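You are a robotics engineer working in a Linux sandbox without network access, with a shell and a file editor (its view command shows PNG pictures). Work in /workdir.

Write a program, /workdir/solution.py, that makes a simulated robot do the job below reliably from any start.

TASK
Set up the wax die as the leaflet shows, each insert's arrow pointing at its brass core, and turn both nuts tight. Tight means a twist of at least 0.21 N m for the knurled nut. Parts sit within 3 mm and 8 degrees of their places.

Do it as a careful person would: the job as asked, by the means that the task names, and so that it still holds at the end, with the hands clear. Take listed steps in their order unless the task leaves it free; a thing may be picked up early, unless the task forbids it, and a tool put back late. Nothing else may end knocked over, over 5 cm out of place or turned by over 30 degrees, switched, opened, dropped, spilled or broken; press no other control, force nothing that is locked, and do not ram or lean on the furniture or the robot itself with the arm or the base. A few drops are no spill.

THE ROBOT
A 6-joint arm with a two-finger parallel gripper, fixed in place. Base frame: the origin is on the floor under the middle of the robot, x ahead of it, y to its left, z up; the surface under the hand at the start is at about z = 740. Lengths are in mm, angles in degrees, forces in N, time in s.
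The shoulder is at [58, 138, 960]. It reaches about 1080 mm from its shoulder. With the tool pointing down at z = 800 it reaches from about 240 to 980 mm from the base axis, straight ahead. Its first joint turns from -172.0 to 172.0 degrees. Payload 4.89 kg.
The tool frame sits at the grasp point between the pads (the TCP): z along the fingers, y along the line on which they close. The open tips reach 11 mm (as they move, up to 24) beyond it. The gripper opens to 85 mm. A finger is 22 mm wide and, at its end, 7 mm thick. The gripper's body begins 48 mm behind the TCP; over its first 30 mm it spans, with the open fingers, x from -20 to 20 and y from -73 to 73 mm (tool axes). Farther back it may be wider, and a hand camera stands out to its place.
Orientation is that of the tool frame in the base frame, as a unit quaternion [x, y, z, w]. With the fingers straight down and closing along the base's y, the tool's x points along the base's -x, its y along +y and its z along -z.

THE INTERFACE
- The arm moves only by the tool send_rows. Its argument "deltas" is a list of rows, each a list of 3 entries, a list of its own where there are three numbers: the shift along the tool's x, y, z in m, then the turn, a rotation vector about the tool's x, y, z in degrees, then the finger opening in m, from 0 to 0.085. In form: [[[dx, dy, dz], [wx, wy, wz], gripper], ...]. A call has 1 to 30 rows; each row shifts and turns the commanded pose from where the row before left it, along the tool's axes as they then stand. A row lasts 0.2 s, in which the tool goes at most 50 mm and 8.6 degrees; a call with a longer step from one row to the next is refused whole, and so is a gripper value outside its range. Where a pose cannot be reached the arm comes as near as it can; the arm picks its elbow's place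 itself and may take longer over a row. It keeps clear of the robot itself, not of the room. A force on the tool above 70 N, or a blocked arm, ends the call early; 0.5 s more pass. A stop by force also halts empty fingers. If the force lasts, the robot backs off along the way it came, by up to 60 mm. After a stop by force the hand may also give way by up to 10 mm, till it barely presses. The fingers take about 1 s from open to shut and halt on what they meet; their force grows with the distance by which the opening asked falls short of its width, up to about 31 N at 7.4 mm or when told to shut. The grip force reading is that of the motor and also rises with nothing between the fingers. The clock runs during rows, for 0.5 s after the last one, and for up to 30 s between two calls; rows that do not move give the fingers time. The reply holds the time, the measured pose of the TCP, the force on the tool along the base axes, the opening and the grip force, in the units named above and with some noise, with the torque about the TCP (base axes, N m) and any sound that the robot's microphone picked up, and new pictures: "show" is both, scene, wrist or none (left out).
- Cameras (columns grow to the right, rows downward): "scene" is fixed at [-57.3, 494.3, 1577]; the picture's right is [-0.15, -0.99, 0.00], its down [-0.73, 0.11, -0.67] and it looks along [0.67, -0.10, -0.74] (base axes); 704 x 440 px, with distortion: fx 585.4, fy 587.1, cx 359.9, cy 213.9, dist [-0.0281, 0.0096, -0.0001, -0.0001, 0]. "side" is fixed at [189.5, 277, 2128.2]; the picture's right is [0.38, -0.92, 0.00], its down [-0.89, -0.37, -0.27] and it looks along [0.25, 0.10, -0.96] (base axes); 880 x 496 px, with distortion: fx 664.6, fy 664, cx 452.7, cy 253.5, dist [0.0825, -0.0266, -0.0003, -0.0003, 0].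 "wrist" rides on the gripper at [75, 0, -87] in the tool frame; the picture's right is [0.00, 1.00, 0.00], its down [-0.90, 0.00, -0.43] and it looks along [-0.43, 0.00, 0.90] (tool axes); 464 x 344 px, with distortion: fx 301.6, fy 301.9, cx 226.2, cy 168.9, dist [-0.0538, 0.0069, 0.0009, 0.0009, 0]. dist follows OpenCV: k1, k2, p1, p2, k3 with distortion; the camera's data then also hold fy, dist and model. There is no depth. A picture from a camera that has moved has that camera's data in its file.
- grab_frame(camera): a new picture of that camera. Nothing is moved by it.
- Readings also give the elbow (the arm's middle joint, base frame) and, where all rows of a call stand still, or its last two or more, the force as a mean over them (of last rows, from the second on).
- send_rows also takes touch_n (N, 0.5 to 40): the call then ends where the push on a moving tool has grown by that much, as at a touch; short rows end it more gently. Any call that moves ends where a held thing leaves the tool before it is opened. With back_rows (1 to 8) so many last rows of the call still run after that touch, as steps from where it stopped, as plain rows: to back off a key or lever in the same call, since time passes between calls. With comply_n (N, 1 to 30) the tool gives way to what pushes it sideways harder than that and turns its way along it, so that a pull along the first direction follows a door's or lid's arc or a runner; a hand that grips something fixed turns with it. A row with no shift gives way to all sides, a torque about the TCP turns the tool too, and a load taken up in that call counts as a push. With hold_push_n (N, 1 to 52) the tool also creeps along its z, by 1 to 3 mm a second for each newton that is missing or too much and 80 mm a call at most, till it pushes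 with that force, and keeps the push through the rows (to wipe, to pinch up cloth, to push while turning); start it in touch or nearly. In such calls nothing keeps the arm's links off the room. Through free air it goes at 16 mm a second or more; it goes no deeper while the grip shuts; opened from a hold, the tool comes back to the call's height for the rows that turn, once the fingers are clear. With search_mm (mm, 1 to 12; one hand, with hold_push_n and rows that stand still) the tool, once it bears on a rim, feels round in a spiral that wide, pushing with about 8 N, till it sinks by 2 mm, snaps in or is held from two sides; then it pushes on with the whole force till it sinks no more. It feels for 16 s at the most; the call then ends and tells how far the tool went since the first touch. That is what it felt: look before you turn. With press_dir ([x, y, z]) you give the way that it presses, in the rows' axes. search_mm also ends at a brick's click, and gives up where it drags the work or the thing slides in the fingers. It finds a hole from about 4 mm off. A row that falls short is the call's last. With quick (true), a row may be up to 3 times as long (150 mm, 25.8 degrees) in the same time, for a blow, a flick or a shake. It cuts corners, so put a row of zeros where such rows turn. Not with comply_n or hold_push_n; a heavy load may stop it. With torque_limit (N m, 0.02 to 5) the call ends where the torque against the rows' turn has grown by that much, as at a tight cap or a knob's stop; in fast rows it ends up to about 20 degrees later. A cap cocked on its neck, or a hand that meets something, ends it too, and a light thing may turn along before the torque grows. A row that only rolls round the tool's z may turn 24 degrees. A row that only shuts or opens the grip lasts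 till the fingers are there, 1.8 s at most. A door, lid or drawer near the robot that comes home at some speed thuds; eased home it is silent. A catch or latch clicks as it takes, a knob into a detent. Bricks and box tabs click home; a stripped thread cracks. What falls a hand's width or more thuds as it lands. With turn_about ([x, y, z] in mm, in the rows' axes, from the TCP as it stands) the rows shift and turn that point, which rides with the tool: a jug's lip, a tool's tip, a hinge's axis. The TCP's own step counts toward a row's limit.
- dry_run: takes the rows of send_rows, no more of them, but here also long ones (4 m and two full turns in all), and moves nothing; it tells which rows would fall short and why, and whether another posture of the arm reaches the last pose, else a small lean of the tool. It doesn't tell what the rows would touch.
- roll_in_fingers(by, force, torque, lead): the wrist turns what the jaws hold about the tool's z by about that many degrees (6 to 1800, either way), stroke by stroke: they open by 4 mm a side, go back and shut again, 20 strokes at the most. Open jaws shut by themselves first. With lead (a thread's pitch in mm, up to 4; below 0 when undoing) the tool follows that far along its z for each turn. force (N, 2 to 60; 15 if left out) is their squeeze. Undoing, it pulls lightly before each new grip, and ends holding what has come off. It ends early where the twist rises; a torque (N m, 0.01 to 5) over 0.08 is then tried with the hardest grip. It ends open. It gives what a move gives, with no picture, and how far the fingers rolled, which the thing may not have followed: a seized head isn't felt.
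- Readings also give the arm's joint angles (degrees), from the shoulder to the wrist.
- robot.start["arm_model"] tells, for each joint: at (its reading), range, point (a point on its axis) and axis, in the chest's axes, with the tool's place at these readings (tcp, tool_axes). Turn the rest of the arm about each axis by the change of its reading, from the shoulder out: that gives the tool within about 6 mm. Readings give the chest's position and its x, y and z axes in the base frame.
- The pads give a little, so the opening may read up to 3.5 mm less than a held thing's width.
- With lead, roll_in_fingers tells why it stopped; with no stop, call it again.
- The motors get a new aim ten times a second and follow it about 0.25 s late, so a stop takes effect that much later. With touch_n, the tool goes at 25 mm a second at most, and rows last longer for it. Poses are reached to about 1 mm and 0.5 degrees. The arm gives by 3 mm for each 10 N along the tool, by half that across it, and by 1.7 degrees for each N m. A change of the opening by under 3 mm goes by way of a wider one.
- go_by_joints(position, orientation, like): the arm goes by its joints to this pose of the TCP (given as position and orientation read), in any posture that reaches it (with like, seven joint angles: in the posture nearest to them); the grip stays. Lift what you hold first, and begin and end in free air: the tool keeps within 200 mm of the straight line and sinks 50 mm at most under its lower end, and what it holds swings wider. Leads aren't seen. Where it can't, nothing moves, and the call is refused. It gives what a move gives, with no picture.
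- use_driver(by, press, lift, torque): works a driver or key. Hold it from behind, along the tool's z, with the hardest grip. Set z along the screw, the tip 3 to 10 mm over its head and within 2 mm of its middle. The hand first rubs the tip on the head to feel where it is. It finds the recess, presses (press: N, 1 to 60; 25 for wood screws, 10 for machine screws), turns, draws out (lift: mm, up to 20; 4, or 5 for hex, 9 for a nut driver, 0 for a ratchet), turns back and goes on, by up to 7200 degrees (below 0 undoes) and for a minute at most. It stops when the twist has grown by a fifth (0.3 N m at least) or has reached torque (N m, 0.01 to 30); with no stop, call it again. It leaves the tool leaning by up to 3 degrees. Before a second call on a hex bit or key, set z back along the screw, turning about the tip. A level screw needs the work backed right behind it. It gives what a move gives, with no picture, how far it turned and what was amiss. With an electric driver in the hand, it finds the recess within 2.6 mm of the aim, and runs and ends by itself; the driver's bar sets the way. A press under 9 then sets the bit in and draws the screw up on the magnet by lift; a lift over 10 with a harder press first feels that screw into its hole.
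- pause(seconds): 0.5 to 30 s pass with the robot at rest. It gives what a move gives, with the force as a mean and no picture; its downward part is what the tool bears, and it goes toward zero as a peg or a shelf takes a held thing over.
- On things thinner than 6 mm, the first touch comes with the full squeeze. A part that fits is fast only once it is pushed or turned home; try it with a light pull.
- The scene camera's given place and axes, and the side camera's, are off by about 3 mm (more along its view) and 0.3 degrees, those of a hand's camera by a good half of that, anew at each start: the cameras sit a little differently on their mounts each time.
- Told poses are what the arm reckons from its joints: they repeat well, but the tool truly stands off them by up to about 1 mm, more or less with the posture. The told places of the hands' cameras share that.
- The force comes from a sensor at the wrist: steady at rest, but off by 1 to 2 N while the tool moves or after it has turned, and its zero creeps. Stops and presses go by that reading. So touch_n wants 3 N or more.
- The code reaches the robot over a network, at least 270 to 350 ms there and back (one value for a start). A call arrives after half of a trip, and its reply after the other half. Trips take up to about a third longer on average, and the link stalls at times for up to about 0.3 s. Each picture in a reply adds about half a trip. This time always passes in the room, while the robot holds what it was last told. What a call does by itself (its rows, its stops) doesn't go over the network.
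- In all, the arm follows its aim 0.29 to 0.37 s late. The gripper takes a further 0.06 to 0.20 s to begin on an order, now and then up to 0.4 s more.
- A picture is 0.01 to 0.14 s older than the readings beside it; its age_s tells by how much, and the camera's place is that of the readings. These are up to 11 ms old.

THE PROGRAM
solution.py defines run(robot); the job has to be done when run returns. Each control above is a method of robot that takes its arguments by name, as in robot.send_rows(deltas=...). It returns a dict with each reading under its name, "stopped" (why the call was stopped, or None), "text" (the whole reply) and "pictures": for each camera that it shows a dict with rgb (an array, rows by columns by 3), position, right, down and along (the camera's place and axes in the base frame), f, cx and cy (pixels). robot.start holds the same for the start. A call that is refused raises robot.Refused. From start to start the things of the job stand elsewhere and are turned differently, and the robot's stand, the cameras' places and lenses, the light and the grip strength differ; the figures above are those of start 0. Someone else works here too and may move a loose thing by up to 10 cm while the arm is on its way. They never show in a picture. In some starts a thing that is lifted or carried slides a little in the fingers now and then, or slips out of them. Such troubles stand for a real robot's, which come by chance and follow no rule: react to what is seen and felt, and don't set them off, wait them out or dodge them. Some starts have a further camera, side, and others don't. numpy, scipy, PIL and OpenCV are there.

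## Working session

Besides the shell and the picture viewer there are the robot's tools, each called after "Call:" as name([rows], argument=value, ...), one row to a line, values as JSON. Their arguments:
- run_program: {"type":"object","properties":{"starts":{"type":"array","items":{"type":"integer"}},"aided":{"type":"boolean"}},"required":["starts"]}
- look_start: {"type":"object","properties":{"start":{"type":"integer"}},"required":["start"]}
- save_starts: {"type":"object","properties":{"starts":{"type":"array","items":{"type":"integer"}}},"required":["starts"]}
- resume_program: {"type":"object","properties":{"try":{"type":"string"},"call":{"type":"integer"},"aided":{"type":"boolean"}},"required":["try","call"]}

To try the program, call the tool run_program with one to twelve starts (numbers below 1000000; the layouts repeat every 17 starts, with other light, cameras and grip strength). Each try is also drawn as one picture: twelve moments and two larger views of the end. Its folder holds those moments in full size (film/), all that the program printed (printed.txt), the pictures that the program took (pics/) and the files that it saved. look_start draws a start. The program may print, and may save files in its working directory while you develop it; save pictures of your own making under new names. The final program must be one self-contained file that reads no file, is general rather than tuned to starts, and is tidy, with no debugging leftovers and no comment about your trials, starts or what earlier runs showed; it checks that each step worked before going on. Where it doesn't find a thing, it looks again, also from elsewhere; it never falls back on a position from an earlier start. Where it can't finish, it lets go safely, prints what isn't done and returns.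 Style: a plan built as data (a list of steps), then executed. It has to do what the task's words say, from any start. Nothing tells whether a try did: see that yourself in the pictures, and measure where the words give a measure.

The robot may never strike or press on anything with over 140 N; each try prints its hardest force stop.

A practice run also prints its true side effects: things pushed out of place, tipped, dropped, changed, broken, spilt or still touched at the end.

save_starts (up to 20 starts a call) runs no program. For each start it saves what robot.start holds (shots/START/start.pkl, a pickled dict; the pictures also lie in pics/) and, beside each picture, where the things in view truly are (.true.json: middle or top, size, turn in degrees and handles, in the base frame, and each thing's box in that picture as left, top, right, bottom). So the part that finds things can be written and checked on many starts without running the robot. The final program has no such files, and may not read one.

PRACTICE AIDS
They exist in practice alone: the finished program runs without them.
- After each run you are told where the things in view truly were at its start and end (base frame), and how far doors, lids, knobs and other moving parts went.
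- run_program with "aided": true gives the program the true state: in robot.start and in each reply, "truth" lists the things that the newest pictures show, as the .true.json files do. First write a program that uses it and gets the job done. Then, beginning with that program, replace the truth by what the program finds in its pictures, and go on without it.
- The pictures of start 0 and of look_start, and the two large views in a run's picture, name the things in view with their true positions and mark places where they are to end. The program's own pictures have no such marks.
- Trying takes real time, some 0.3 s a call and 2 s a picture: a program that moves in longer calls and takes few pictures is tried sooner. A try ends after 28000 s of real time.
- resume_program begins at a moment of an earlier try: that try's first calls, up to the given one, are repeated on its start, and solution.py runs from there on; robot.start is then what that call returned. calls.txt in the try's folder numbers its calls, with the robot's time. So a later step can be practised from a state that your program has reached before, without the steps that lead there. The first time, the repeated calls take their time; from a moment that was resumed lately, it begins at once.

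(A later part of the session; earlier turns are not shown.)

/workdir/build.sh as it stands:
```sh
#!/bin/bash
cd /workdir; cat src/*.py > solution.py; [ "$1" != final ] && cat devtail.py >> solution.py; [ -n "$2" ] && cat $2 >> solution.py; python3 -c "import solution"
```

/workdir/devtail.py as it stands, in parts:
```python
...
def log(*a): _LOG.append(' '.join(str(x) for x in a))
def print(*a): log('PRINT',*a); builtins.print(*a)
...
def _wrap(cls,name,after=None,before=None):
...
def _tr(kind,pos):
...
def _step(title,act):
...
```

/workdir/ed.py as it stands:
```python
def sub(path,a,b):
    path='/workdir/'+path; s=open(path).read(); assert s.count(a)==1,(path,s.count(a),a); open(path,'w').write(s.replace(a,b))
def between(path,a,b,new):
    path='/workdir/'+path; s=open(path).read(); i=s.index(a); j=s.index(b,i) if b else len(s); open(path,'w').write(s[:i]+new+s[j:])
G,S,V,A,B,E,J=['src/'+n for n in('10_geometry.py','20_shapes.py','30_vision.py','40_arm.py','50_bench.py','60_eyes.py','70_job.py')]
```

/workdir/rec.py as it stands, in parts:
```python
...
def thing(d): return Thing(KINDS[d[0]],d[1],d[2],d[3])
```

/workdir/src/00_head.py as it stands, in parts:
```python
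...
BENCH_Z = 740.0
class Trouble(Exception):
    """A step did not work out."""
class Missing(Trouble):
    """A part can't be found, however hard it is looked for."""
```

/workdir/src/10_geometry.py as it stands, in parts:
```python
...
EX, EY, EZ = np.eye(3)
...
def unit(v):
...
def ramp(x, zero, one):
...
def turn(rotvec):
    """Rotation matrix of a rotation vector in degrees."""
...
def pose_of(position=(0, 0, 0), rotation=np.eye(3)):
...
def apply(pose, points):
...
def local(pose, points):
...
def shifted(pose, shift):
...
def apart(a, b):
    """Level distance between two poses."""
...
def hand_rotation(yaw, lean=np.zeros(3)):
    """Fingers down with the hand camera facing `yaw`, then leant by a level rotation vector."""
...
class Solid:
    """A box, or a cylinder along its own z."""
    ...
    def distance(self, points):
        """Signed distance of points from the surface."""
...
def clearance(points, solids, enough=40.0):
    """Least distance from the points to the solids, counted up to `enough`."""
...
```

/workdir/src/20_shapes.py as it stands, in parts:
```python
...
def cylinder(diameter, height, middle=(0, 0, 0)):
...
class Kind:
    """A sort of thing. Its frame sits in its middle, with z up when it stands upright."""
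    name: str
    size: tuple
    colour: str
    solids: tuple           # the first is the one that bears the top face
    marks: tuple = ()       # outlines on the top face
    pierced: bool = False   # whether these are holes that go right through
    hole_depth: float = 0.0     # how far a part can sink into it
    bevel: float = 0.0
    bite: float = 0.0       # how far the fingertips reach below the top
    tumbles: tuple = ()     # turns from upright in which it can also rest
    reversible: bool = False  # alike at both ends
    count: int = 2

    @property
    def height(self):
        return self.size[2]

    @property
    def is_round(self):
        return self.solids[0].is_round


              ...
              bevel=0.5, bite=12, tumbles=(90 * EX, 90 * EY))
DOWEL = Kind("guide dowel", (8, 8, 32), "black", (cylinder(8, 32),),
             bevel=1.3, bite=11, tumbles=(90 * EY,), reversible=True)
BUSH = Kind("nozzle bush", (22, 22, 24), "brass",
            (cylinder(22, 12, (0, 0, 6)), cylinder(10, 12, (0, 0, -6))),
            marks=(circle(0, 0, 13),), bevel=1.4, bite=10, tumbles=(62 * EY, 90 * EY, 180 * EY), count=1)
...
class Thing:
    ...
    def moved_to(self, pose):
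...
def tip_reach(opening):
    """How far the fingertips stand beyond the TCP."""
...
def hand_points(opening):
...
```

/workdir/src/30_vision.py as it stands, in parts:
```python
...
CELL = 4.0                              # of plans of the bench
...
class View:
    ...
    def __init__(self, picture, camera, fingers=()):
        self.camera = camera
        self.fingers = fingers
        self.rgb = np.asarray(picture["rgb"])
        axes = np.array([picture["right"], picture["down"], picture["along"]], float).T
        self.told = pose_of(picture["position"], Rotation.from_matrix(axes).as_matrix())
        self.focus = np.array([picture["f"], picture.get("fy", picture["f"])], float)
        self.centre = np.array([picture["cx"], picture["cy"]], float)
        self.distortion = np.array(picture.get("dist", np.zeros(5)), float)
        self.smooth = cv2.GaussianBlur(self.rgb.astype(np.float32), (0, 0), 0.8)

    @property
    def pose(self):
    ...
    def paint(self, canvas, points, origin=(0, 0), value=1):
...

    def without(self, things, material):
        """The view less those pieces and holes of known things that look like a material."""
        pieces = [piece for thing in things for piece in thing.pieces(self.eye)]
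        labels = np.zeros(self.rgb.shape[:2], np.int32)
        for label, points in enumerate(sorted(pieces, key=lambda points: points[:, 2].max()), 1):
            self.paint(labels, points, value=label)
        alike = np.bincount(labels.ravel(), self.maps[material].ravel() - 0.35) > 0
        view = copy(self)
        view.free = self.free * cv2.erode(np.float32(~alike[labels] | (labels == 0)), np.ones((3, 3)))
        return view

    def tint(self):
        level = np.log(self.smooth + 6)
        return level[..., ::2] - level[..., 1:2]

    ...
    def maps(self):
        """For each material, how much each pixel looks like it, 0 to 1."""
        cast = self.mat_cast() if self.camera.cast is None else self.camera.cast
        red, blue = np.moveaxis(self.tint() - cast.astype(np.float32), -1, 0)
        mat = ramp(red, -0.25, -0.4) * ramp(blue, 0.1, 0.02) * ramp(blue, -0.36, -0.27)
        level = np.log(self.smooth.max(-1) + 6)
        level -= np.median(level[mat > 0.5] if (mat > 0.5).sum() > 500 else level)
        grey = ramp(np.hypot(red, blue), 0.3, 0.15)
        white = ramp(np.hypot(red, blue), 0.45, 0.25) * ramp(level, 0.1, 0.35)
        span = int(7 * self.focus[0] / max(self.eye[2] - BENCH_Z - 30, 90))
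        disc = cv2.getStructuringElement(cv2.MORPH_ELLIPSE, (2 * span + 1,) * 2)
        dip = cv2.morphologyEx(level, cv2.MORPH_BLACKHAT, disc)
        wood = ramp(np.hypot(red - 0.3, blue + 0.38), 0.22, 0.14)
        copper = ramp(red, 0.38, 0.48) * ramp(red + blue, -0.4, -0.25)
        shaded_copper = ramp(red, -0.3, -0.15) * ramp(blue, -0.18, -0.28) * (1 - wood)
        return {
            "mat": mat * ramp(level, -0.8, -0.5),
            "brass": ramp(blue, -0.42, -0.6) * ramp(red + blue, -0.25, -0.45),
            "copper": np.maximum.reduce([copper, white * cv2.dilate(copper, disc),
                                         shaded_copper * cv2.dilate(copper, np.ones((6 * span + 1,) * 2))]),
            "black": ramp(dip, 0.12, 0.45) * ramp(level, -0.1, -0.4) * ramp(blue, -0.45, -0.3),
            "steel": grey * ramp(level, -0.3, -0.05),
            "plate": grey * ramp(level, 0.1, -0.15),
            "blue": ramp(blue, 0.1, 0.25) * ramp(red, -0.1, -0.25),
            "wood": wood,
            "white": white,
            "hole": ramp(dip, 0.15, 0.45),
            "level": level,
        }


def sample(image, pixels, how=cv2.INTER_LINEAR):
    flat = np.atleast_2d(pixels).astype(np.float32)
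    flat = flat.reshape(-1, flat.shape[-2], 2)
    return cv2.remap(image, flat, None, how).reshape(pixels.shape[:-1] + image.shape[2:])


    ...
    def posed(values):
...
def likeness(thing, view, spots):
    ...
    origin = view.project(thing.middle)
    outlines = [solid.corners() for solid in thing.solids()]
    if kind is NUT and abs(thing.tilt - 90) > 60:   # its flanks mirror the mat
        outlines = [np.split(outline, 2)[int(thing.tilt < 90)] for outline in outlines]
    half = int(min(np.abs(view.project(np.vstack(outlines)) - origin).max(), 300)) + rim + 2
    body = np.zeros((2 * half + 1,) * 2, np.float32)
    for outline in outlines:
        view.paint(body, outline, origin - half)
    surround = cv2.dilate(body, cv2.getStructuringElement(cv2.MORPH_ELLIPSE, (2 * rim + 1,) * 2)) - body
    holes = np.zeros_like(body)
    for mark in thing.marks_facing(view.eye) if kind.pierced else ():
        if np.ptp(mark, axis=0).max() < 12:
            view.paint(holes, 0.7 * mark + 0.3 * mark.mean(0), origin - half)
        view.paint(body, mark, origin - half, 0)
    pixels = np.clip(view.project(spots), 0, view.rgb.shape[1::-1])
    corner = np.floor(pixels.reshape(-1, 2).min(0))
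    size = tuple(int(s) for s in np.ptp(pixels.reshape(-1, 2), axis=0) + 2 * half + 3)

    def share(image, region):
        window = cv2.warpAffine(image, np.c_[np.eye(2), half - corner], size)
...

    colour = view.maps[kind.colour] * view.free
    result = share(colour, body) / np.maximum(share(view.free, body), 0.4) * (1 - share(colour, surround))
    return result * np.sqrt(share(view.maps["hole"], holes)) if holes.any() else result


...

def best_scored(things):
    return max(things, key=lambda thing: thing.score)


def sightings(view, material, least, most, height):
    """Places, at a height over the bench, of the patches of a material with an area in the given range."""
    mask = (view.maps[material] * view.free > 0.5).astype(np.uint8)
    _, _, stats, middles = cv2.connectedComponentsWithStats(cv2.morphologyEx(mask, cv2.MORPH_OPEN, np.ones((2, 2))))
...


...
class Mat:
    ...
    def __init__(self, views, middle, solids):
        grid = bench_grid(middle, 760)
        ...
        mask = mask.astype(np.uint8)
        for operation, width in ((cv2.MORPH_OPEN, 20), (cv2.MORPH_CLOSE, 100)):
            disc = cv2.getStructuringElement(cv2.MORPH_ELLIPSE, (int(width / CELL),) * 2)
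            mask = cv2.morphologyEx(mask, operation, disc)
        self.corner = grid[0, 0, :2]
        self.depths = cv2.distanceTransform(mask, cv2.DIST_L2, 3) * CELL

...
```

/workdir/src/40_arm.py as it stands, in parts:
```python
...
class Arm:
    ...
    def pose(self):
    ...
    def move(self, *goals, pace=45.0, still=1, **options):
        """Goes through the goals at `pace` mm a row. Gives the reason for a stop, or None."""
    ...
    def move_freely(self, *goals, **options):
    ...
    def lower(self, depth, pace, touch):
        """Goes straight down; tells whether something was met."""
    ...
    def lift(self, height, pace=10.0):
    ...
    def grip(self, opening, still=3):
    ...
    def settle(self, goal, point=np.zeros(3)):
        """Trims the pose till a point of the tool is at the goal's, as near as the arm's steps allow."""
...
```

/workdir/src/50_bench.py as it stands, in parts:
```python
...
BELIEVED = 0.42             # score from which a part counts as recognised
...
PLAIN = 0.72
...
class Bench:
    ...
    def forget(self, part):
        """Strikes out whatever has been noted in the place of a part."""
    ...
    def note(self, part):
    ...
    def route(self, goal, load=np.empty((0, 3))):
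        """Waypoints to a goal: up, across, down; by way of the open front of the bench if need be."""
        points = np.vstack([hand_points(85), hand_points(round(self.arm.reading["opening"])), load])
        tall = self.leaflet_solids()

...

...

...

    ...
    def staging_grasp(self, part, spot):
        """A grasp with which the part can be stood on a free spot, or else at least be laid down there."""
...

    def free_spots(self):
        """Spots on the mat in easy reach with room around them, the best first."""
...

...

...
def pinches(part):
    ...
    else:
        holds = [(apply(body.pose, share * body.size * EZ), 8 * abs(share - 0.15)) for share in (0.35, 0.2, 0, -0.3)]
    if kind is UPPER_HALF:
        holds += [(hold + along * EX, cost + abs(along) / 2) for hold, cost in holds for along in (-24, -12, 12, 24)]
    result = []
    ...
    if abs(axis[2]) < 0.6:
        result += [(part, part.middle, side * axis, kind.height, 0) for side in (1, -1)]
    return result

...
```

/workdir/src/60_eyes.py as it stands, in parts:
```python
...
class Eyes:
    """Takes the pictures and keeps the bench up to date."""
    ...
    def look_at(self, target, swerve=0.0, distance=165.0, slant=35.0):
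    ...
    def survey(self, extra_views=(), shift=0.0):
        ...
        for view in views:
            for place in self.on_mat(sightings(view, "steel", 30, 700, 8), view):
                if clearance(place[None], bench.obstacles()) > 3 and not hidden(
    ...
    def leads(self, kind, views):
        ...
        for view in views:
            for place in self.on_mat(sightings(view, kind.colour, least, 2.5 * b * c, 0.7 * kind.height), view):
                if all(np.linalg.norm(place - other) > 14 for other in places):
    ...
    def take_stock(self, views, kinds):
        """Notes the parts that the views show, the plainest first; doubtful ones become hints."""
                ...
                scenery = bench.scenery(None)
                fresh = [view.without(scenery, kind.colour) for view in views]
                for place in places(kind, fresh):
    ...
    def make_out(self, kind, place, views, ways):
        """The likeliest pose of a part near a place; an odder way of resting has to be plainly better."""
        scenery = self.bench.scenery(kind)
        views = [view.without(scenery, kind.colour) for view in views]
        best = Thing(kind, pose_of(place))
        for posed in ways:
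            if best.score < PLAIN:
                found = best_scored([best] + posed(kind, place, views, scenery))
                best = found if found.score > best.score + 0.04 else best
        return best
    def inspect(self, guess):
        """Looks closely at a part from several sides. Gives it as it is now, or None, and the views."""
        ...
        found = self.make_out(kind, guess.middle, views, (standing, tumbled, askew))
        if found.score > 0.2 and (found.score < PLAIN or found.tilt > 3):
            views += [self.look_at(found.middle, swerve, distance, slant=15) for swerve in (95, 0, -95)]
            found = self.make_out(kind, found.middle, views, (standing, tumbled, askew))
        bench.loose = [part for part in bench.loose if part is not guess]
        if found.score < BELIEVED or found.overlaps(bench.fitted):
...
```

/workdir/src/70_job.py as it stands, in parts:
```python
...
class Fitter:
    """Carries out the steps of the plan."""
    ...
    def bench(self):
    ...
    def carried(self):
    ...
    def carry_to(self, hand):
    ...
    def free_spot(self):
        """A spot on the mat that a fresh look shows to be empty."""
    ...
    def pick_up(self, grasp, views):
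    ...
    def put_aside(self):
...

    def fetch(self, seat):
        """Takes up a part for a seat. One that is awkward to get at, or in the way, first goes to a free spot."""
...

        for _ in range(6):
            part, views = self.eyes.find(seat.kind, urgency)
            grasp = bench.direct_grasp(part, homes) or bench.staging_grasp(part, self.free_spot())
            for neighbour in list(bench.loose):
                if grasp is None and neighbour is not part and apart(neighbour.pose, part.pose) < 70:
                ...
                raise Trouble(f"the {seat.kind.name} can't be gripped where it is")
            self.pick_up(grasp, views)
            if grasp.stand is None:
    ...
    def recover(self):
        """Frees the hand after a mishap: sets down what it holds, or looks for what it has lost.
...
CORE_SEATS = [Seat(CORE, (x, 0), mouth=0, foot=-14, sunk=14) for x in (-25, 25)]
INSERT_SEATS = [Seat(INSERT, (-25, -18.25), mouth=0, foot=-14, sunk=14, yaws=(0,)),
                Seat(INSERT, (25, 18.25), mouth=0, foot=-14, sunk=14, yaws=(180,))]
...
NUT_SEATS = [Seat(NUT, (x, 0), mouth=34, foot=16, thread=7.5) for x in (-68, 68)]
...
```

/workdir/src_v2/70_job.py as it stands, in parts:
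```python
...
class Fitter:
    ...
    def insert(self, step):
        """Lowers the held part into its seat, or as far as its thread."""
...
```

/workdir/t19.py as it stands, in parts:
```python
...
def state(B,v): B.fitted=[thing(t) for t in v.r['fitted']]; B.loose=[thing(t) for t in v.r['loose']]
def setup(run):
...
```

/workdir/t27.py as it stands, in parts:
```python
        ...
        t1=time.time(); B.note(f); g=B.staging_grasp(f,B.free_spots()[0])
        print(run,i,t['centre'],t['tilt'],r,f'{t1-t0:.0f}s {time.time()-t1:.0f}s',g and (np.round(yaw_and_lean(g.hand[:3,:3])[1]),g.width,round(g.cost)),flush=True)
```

View /workdir/v/a.png

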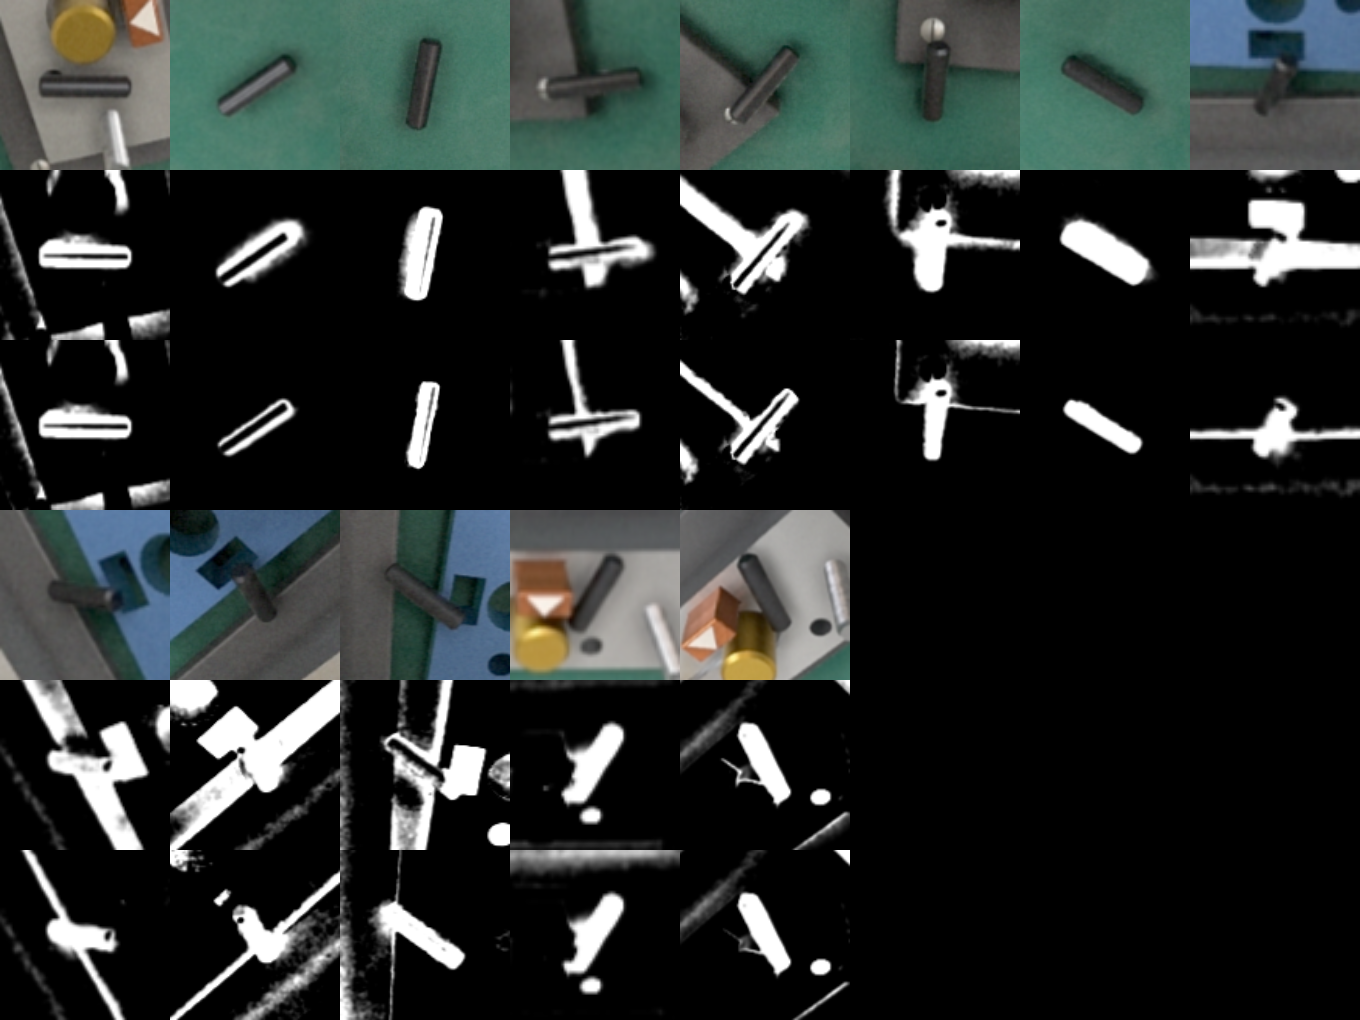

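```bash
cd /workdir && cp -r src src_v4 && cat > e23.py <<'E'
from ed import *
sub(S,'''    solids: tuple           # the first is the one that bears the top face
''','''    solids: tuple           # the first is the one that bears the top face
    lying_colour: str = None    # where it looks different once its flank faces up
''')
sub(S,'''DOWEL = Kind("guide dowel", (8, 8, 32), "black", (cylinder(8, 32),),
''','''DOWEL = Kind("guide dowel", (8, 8, 32), "black", (cylinder(8, 32),), lying_colour="charcoal",
''')
between(V,'    def without(self, things, material):','    def tint(self):','''    def seeking(self, material, things):
        """The view set to seek a material, less those pieces and holes of known things that look like it."""
        pieces = [piece for thing in things for piece in thing.pieces(self.eye)]
        labels = np.zeros(self.rgb.shape[:2], np.int32)
        for label, points in enumerate(sorted(pieces, key=lambda points: points[:, 2].max()), 1):
            self.paint(labels, points, value=label)
        alike = np.bincount(labels.ravel(), self.maps[material].ravel() - 0.35) > 0
        view = copy(self)
        view.free = self.free * cv2.erode(np.float32(~alike[labels] | (labels == 0)), np.ones((3, 3)))
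        view.sought = self.maps[material] * view.free
        return view

''')
sub(V,'''        self.smooth = cv2.GaussianBlur(self.rgb.astype(np.float32), (0, 0), 0.8)
''','''        self.smooth = cv2.GaussianBlur(self.rgb.astype(np.float32), (0, 0), 0.8)
        self.sought = None
''')
sub(V,'''        disc = cv2.getStructuringElement(cv2.MORPH_ELLIPSE, (2 * span + 1,) * 2)
        dip = cv2.morphologyEx(level, cv2.MORPH_BLACKHAT, disc)
''','''        dip = cv2.morphologyEx(level, cv2.MORPH_BLACKHAT, disc(span))
        black = ramp(dip, 0.12, 0.45) * ramp(level, -0.1, -0.4) * ramp(blue, -0.45, -0.3)
        neutral = ramp(np.hypot(red, blue), 0.5, 0.25)
        charcoal = np.maximum(black, ramp(level, -0.55, -0.8)) * neutral
        charcoal = cv2.morphologyEx(charcoal, cv2.MORPH_CLOSE, disc(0.35 * span)) * neutral     # over a glint
''')
sub(V,"white * cv2.dilate(copper, disc),","white * cv2.dilate(copper, disc(span)),")
sub(V,'''            "black": ramp(dip, 0.12, 0.45) * ramp(level, -0.1, -0.4) * ramp(blue, -0.45, -0.3),
''','''            "black": black,
            "charcoal": cv2.morphologyEx(charcoal, cv2.MORPH_OPEN, disc(0.27 * span)),
''')
sub(V,'''def sample(image, pixels''','''def disc(radius):
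    return cv2.getStructuringElement(cv2.MORPH_ELLIPSE, (2 * round(radius) + 1,) * 2)


def sample(image, pixels''')
sub(V,"cv2.dilate(body, cv2.getStructuringElement(cv2.MORPH_ELLIPSE, (2 * rim + 1,) * 2)) - body","cv2.dilate(body, disc(rim)) - body")
sub(V,'''    colour = view.maps[kind.colour] * view.free
    result = share(colour, body) / np.maximum(share(view.free, body), 0.4) * (1 - share(colour, surround))
''','''    result = share(view.sought, body) / np.maximum(share(view.free, body), 0.4) * (1 - share(view.sought, surround))
''')
sub(V,'''def sightings(view, material, least, most, height):
    """Places, at a height over the bench, of the patches of a material with an area in the given range."""
    mask = (view.maps[material] * view.free > 0.5).astype(np.uint8)''','''def sightings(view, least, most, height):
    """Places, at a height over the bench, of the sought patches that have an area in the given range."""
    mask = (view.sought > 0.5).astype(np.uint8)''')
sub(V,'''        for operation, width in ((cv2.MORPH_OPEN, 20), (cv2.MORPH_CLOSE, 100)):
            disc = cv2.getStructuringElement(cv2.MORPH_ELLIPSE, (int(width / CELL),) * 2)
            mask = cv2.morphologyEx(mask, operation, disc)
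''','''        for operation, radius in ((cv2.MORPH_OPEN, 8), (cv2.MORPH_CLOSE, 48)):
            mask = cv2.morphologyEx(mask, operation, disc(radius / CELL))
''')
sub(V,'''def best_scored(things):''','''def colour_of(kind, posed):
    return kind.colour if posed is standing else kind.lying_colour or kind.colour


def best_scored(things):''')
sub(E,'sightings(view, "steel", 30, 700, 8)','sightings(view.seeking("steel", ()), 30, 700, 8)')
sub(E,'sightings(view, kind.colour, least,','sightings(view, least,')
sub(E,'fresh = [view.without(scenery, kind.colour) for view in views]','fresh = [view.seeking(colour_of(kind, posed), scenery) for view in views]')
sub(E,'''        views = [view.without(scenery, kind.colour) for view in views]
''','')
sub(E,'''                found = best_scored([best] + posed(kind, place, views, scenery))
''','''                fresh = [view.seeking(colour_of(kind, posed), scenery) for view in views]
                found = best_scored([best] + posed(kind, place, fresh, scenery))
''')
E
python3 e23.py && cat > t30.py <<'E'
# replay look_round calls: python3 t30.py run[:kind] ...
from t19 import *
import re
for a in sys.argv[1:]:
    run,_,only=a.partition(':'); D,V,F,E,B=setup('runs/'+run)
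    for l in open(f'runs/{run}/log.txt'):
        m=re.match(r'ROUND #(\d+) (.*?) \[',l)
        if not m or only not in m[2]: continue
        n=int(m[1]); kind=KINDS[m[2]]; vs=[]
        for v in [v for v in V if v.r['n']<=n][::-1]:
            if 'look_round' not in v.r['who']: break
            vs.insert(0,v)
        state(B,vs[0]); E.hints=[]
        tr={tuple(t['centre']):t['tilt'] for v in vs for t in v.r['truth'] if t['name']==kind.name}
        ok=lambda p:min(np.linalg.norm(p.middle-c) for c in tr)
        B.loose=[p for p in B.loose if p.kind is not kind or p.score>.7]; old=list(B.loose)
        t=time.time(); E.take_stock(vs,[kind])
        f=lambda p:T(p)+('*' if ok(p)<4 else '~' if ok(p)<20 else '')
        print(run,n,f'{time.time()-t:.0f}s',[(c,k) for c,k in tr.items() if all(np.linalg.norm(p.middle-c)>4 for p in old+B.fitted)],[f(p) for p in B.loose if p not in old],'H',[f(p) for p in sorted(E.hints,key=lambda p:-p.score)[:2]],flush=True)
        for v in vs: v.__dict__.pop('maps',None)
E
(python3 t27.py 015_start52:0 015_start51:1; python3 t30.py 015_start51:dowel 015_start51:insert) & python3 t30.py 015_start52:dowel > /tmp/o1; wait; cat /tmp/o1
```

```text
015_start52 0 [579.0, 278.0, 757.0] 66 ['dowel[576.5 280.4 756.6] t0 s0.24', 'dowel[579.  278.3 757.9] t116 s0.62'] 10s 36s (array([ 3., -9.,  0.]), 8, 21)
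015_start51 1 [579.0, 416.0, 774.0] 90 ['dowel[578.7 415.8 774. ] t90 s0.80', 'dowel[578.7 416.  774.1] t90 s0.78'] 3s 1s None
015_start51 408 24s [((579.0, 416.0, 774.0), 90)] ['dowel[567.9 411.4 786.4] t0 s0.45~', 'dowel[578.7 416.  773.9] t90 s0.87*'] H ['dowel[578.2 415.6 785. ] t0 s0.36~', 'dowel[485.7 316.3 755.3] t0 s0.22']
015_start51 212 11s [((438.0, 652.0, 756.0), 0), ((554.0, 339.0, 745.0), 90)] ['insert[553.9 338.7 744.9] t90 s0.76*'] H ['insert[558.6 340.4 756.1] t180 s0.36~', 'insert[558.5 340.8 756. ] t180 s0.34~']
015_start51 288 1s [((736.0, -45.0, 745.0), 90)] ['insert[735.  -45.2 745. ] t90 s0.74*'] H ['insert[728.9 -47.5 755.2] t180 s0.25~', 'insert[729.5 -46.9 756.2] t180 s0.24~']
015_start51 354 25s [((659.0, 380.0, 784.0), 48)] [] H ['insert[662.1 386.7 764.7] t180 s0.38', 'insert[662.1 386.7 764.7] t180 s0.38']
015_start52 414 18s [((587.0, 361.0, 774.0), 90)] ['dowel[586.5 361.1 774. ] t90 s0.81*'] H ['dowel[587.3 360.9 771.6] t0 s0.33*', 'dowel[587.4 361.4 772.1] t0 s0.33*']
015_start52 480 51s [((496.0, 531.0, 774.0), 0)] ['dowel[495.4 531.  774.4] t0 s0.52*'] H ['dowel[290.7 692.5 756. ] t0 s0.33', 'dowel[304.  638.6 755.8] t0 s0.32']
015_start52 584 75s [((560.0, 428.0, 750.0), 66)] ['dowel[551.  435.4 756.7] t0 s0.46~', 'dowel[559.8 427.9 750. ] t114 s0.73*'] H ['dowel[509.  358.  755.6] t0 s0.31', 'dowel[508.5 358.4 755.7] t0 s0.31']
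015_start52 627 0s [((615.0, 66.0, 744.0), 90)] [] H []
015_start52 693 64s [((579.0, 278.0, 757.0), 66)] ['dowel[834.4 391.9 756. ] t0 s0.45', 'dowel[579.8 278.7 758.5] t123 s0.66*'] H ['dowel[572.  275.7 760.2] t90 s0.40~', 'dowel[572.  275.7 760.2] t90 s0.39~']
```

```bash
cd /workdir && cat > e24.py <<'E'
from ed import *
sub(B,'''        holds = [(apply(body.pose, share * body.size * EZ), 8 * abs(share - 0.15)) for share in (0.35, 0.2, 0, -0.3)]
''','''        holds = [(apply(body.pose, share * body.size * EZ), 8 * abs(share - 0.15)) for share in (0.35, 0.2, 0, -0.3)]
        holds += [((kind.height / 2 + 3) * EZ, 15)] if 60 < part.tilt < 120 else []
''')
sub(B,'''        result += [(part, part.middle, side * axis, kind.height, 0) for side in (1, -1)]
''','''        result += [(part, part.middle + aside * unit(np.cross(axis, EZ)), side * axis, kind.height, abs(aside))
                   for side, aside in product((1, -1), (0, -5, 5, -9, 9))]
''')
sub(B,'''    def free_spots(self):''','''    def shove(self, part):
        """A pose of the shut fingers beside a part and a level shift that push it toward more room, or None."""
        obstacles = self.obstacles(part) + [Solid((5000, 5000, 100), (0, 0, BENCH_Z - 50))]
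        skin, fingers = part.skin(4) + 3 * EZ, hand_points(0)
        options = []
        for yaw, aside, rise in product(self.facing + np.arange(0, 360, 15), (0, -5, 5, -9, 9), (-2, 2, 6)):
            way, side, _ = turn(yaw * EZ).T
            rotation = min((hand_rotation(yaw + by) for by in (-90, 90)), key=self.strain)
            behind = ((part.middle - skin) @ way).max() + 11
            hand = pose_of(part.middle + aside * side - behind * way + (rise + tip_reach(0)) * EZ, rotation)
            if all(clearance(skin + length * way, obstacles, 1) > 0
                   and clearance(apply(hand, fingers) + length * way, obstacles, 2) > 1 for length in range(0, 49, 6)):
                room = np.min([solid.distance(skin + 45 * way) for solid in obstacles], 0).clip(max=30).mean()
                options.append((room - abs(aside) / 4 - rise / 4, hand, 48 * way))
        return max(options, key=lambda option: option[0])[1:] if options else None

    def free_spots(self):''')
between(J,'''            for neighbour in list(bench.loose):''','''            self.pick_up(grasp, views)''','''            if grasp is None and self.push_out(part):
                continue
            for neighbour in list(bench.loose):
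                if grasp is None and neighbour is not part and apart(neighbour.pose, part.pose) < 70:
                    neighbour, views = self.eyes.inspect(neighbour)
                    grasp = neighbour and bench.staging_grasp(neighbour, self.free_spot())
            if grasp is None:
                raise Trouble(f"the {seat.kind.name} can't be gripped where it is")
''')
sub(J,'''    def fetch(self, seat):''','''    def push_out(self, part):
        """Pushes a part out of a tight corner with the fingertips; tells whether there was a way to."""
        arm, shove = self.arm, self.bench.shove(part)
        if shove:
            hand, shift = shove
            arm.opening = 0.0
            arm.move_freely(*self.bench.route(shifted(hand, 45 * EZ)), still=4)
            arm.settle(shifted(hand, 45 * EZ), 20 * EZ)
            if not arm.lower(45, 3, 5):
                arm.move(shifted(arm.pose, shift), pace=3, touch_n=10)
                self.bench.forget(part)
                self.bench.note(part.moved_to(shifted(part.pose, arm.pose[:3, 3] - hand[:3, 3])))
                arm.move(shifted(arm.pose, -2 * unit(shift)))
            arm.lift(45)
        return bool(shove)

    def fetch(self, seat):''')
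sub(J,'''        for _ in range(6):
            part, views = self.eyes.find''','''        for _ in range(9):
            part, views = self.eyes.find''')
sub(E,'''        if found.score > 0.2 and (found.score < PLAIN or found.tilt > 3):
            views += [self.look_at(found.middle, swerve, distance, slant=15) for swerve in (95, 0, -95)]
            found = self.make_out(kind, found.middle, views, (standing, tumbled, askew))
''','''        if found.score > 0.12 and (found.score < PLAIN or found.tilt > 3):
            place = (found if found.score > BELIEVED else guess).middle
            views += [self.look_at(place, swerve, distance, slant=15) for swerve in (95, 0, -95)]
            found = self.make_out(kind, place, views, (standing, tumbled, askew))
''')
E
python3 e24.py && sed -i 's/g.width,round(g.cost)),flush=True)/g.width,round(g.cost)),flush=True); t1=time.time(); s=B.shove(f); print("  shove",s and (local(B.die.pose,s[0][:3,3]).round(),(s[1]@B.die.pose[:3,:3]).round()),round(time.time()-t1))/' t27.py; python3 t27.py 015_start51:0,1 & python3 t27.py 015_start52:1; wait
```

```text
015_start51 0 [659.0, 380.0, 784.0] 48 ['insert[658.8 379.9 783.3] t48 s0.72', 'insert[658.7 379.9 783.4] t48 s0.72'] 15s 10s (array([ 1.,  0., -0.]), 18, 17)
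  shove (array([ 7., 21., 50.]), array([46., 12.,  0.])) 4
015_start51 1 [579.0, 416.0, 774.0] 90 ['dowel[578.7 415.8 774. ] t90 s0.80', 'dowel[578.7 416.  774.1] t90 s0.78'] 3s 4s (array([-0.,  0.,  0.]), 32, 67)
  shove (array([-50.,  16.,  41.]), array([  0., -48.,  -0.])) 3
015_start52 1 [565.0, 293.0, 754.0] 13 ['half[565.4 293.6 755.1] t16 s1.04', 'half[565.3 293.4 754.2] t13 s1.02'] 87s 16s None
  shove (array([-111.,  -33.,   21.]), array([ 46., -12.,   0.])) 6
```

```bash
cd /workdir && python3 - <<'E'
from ed import *
sub(B,'''points = np.vstack([hand_points(85), hand_points(round(self.arm.reading["opening"])), load])''','''points = np.vstack([hand_points(85), hand_points(0), load])''')
E
cat > x_tumble.py <<'E'


# ---- DEV tumble experiment
_rng=np.random.default_rng(int(time.time()*1000)%100000)
def _truth(kind):
    return [t for t in _S.get('truth') or [] if t['name']==kind.name]
def _survey2(self,extra_views=(),shift=0.0,_s=Eyes.survey):
    if extra_views: return _s(self,extra_views,shift)
    raise Missing('dev: no survey')
Eyes.survey=_survey2
def _play(F,seat,n):
    for i in range(n+1):
        for k in range(3):
            try: F.fetch(seat); break
            except Trouble as t:
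                print('Trying again',t); F.recover()
                if isinstance(t,Missing) or k==2:
                    print('FAILED',seat.kind.name,t); F.robot.grab_frame(camera='scene')
                    for t in _truth(seat.kind):
                        if t['tilt']>2:
                            log('EXTRA',f"#{_S['n']}",t)
                            for sw,sl in((-45,35),(45,35),(95,15),(0,15),(-95,15)): F.eyes.look_at(np.array(t['centre'],float),sw,165,sl)
                    return
        F.robot.grab_frame(camera='wrist'); log('RESULT fetched',_tr(seat.kind,F.carried().middle))
        if i==n: return F.put_aside()
        spot=F.bench.free_spots()[0]; yaw=F.bench.facing+_rng.uniform(-25,25); R=hand_rotation(yaw)
        R=turn(R[:,1]*-_rng.uniform(15,45))@R
        try: F.carry_to(pose_of(spot+_rng.uniform(60,110)*EZ,R))
        except Trouble as t: print(t)
        F.arm.grip(F.grasp.width+8,still=6); F.arm.grip(0,still=4)
        F.robot.grab_frame(camera='scene'); log('DROP',f"#{_S['n']}",spot.round(),[(t['centre'],t['tilt']) for t in _truth(seat.kind)])
        F.recover()
        c=[p for p in F.bench.loose if p.kind is seat.kind]
        if seat.kind.count==2:
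            if i==0: _S['twin']=[p for p in _S['first'] if p.kind is seat.kind and p in c]
            for p in _S['twin']:
                if p in F.bench.loose: F.bench.loose.remove(p); F.bench.fitted.append(p)
def _first(F): _S['first']=list(F.bench.loose)
PLAN=PLAN[:1]+[('first',_first)]+[(s.kind.name,_step(s.kind.name,_play),s,n) for s,n in ((NUT_SEATS[0],4),(CORE_SEATS[0].__class__(BUSH,(0,0),16,4),3),(INSERT_SEATS[0],1))]
def _homes(self,seat): return [self.bench.die.pose@pose_of((*seat.place,15+seat.foot+seat.kind.height/2),turn(y*EZ)) for y in seat.yaws]
Fitter.homes=_homes
def print(*a):
    log('PRINT',*a)
    if str(a[0]).startswith(('FAILED','Stopping')) or 'Error' in str(a[0]): builtins.print(*a)
E
cat >> devtail.py <<'E'
_wrap(Bench,'shove',lambda s,r,b,p:log(' shove',r and (local(s.die.pose,r[0][:3,3]).round(),(r[1]@s.die.pose[:3,:3]).round())))
E
./build.sh dev x_tumble.py
```

```text
(no output)
```

Call:
run_program(starts=[53,54,55], aided=true)

```text
start 53: the program ran to its end; ended at 1107 s after 411 calls; force stops 0; side effects: none; picture: runs/016_start53/film.png
truly, at the start (base frame, mm): ring core middle [601.0, 657.0, 757.0], turned 38.0 degrees; guide dowel middle [822.0, 357.0, 756.0], turned 6.0 degrees; head insert middle [585.0, 560.0, 762.0], turned 45.0 degrees; ring core middle [661.0, 560.0, 763.0], turned -45.0 degrees; guide dowel middle [720.0, 462.0, 756.0], turned 138.0 degrees; head insert middle [613.0, 449.0, 756.0], turned 52.0 degrees; upper die half middle [697.0, 152.0, 748.0], turned -142.0 degrees; nozzle bush middle [412.0, 437.0, 752.0], turned 113.0 degrees; knurled nut middle [823.0, 203.0, 748.0], turned -14.0 degrees; knurled nut middle [879.0, 246.0, 748.0], turned -17.0 degrees
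truly, at the end (base frame, mm): ring core middle [601.0, 657.0, 757.0], turned 38.0 degrees; guide dowel middle [822.0, 357.0, 756.0], turned 6.0 degrees; head insert middle [428.0, 358.0, 756.0], turned 49.0 degrees; ring core middle [661.0, 560.0, 763.0], turned -45.0 degrees; guide dowel middle [720.0, 462.0, 756.0], turned 138.0 degrees; head insert middle [613.0, 449.0, 756.0], turned 52.0 degrees; upper die half middle [697.0, 152.0, 748.0], turned -142.0 degrees; nozzle bush middle [555.0, 273.0, 752.0], turned -162.0 degrees; knurled nut middle [576.0, 302.0, 752.0], turned 15.0 degrees; knurled nut middle [879.0, 246.0, 748.0], turned -17.0 degrees; parts block middle [587.0, 523.0, 749.0], turned -45.0 degrees
FAILED knurled nut dev: no survey
real 989 cpu 315

start 54: the program ran to its end; ended at 1351 s after 504 calls; force stops 0; side effects: none; picture: runs/016_start54/film.png
truly, at the start (base frame, mm): ring core middle [626.0, 796.0, 757.0], turned -169.0 degrees; guide dowel middle [725.0, 325.0, 756.0], turned -157.0 degrees; head insert middle [553.0, 735.0, 756.0], turned -133.0 degrees; ring core middle [669.0, 678.0, 757.0], turned -70.0 degrees; guide dowel middle [850.0, 451.0, 756.0], turned -124.0 degrees; head insert middle [604.0, 552.0, 762.0], turned 43.0 degrees; upper die half middle [602.0, 258.0, 748.0], turned -141.0 degrees; nozzle bush middle [458.0, 615.0, 752.0], turned -165.0 degrees; knurled nut middle [844.0, 213.0, 748.0], turned -56.0 degrees; knurled nut middle [835.0, 288.0, 748.0], turned -17.0 degrees; parts block middle [568.0, 555.0, 749.0], turned -47.0 degrees; cast ribbed ring middle [398.0, 644.0, 744.0], turned -132.0 degrees
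truly, at the end (base frame, mm): ring core middle [626.0, 796.0, 757.0], turned -169.0 degrees; guide dowel middle [725.0, 325.0, 756.0], turned -157.0 degrees; head insert middle [553.0, 735.0, 756.0], turned -133.0 degrees; ring core middle [669.0, 678.0, 757.0], turned -70.0 degrees; guide dowel middle [850.0, 451.0, 756.0], turned -124.0 degrees; head insert middle [381.0, 502.0, 756.0], turned 23.0 degrees; upper die half middle [602.0, 258.0, 748.0], turned -141.0 degrees; nozzle bush middle [511.0, 344.0, 752.0], turned 144.0 degrees; knurled nut middle [844.0, 213.0, 748.0], turned -56.0 degrees; knurled nut middle [723.0, 131.0, 748.0], turned 11.0 degrees; parts block middle [568.0, 555.0, 749.0], turned -47.0 degrees
Stopping: a move stopped in row 8: the held thing left the tool. Not done: head insert.
real 1259 cpu 438

start 55: the program ran to its end; ended at 624 s after 260 calls; force stops 0; side effects: none; picture: runs/016_start55/film.png
truly, at the start (base frame, mm): ring core middle [629.0, 676.0, 757.0], turned -93.0 degrees; guide dowel middle [734.0, 611.0, 756.0], turned -162.0 degrees; head insert middle [496.0, 627.0, 762.0], turned 41.0 degrees; ring core middle [722.0, 542.0, 757.0], turned -127.0 degrees; guide dowel middle [558.0, 762.0, 756.0], turned -38.0 degrees; head insert middle [624.0, 535.0, 764.0], turned -14.0 degrees; upper die half middle [626.0, 257.0, 748.0], turned 110.0 degrees; nozzle bush middle [646.0, 441.0, 760.0], turned 170.0 degrees; knurled nut middle [964.0, 274.0, 748.0], turned -173.0 degrees; knurled nut middle [864.0, 356.0, 748.0], turned 95.0 degrees; cast oval ring middle [334.0, 734.0, 746.0], turned -86.0 degrees; cast ribbed ring middle [363.0, 679.0, 744.0], turned -132.0 degrees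; broken ring middle [322.0, 805.0, 744.0], turned 148.0 degrees
truly, at the end (base frame, mm): ring core middle [629.0, 676.0, 757.0], turned -93.0 degrees; guide dowel middle [734.0, 611.0, 756.0], turned -162.0 degrees; head insert middle [496.0, 627.0, 762.0], turned 41.0 degrees; ring core middle [722.0, 542.0, 757.0], turned -127.0 degrees; guide dowel middle [558.0, 762.0, 756.0], turned -38.0 degrees; head insert middle [624.0, 535.0, 764.0], turned -14.0 degrees; upper die half middle [626.0, 257.0, 748.0], turned 110.0 degrees; nozzle bush middle [646.0, 441.0, 760.0], turned 170.0 degrees; knurled nut middle [964.0, 274.0, 748.0], turned -173.0 degrees; knurled nut middle [812.0, 213.0, 748.0], turned 170.0 degrees; parts block middle [496.0, 591.0, 749.0], turned -49.0 degrees
Stopping: a move stopped in row 8: the held thing left the tool. Not done: knurled nut; nozzle bush; head insert.
real 539 cpu 139
```

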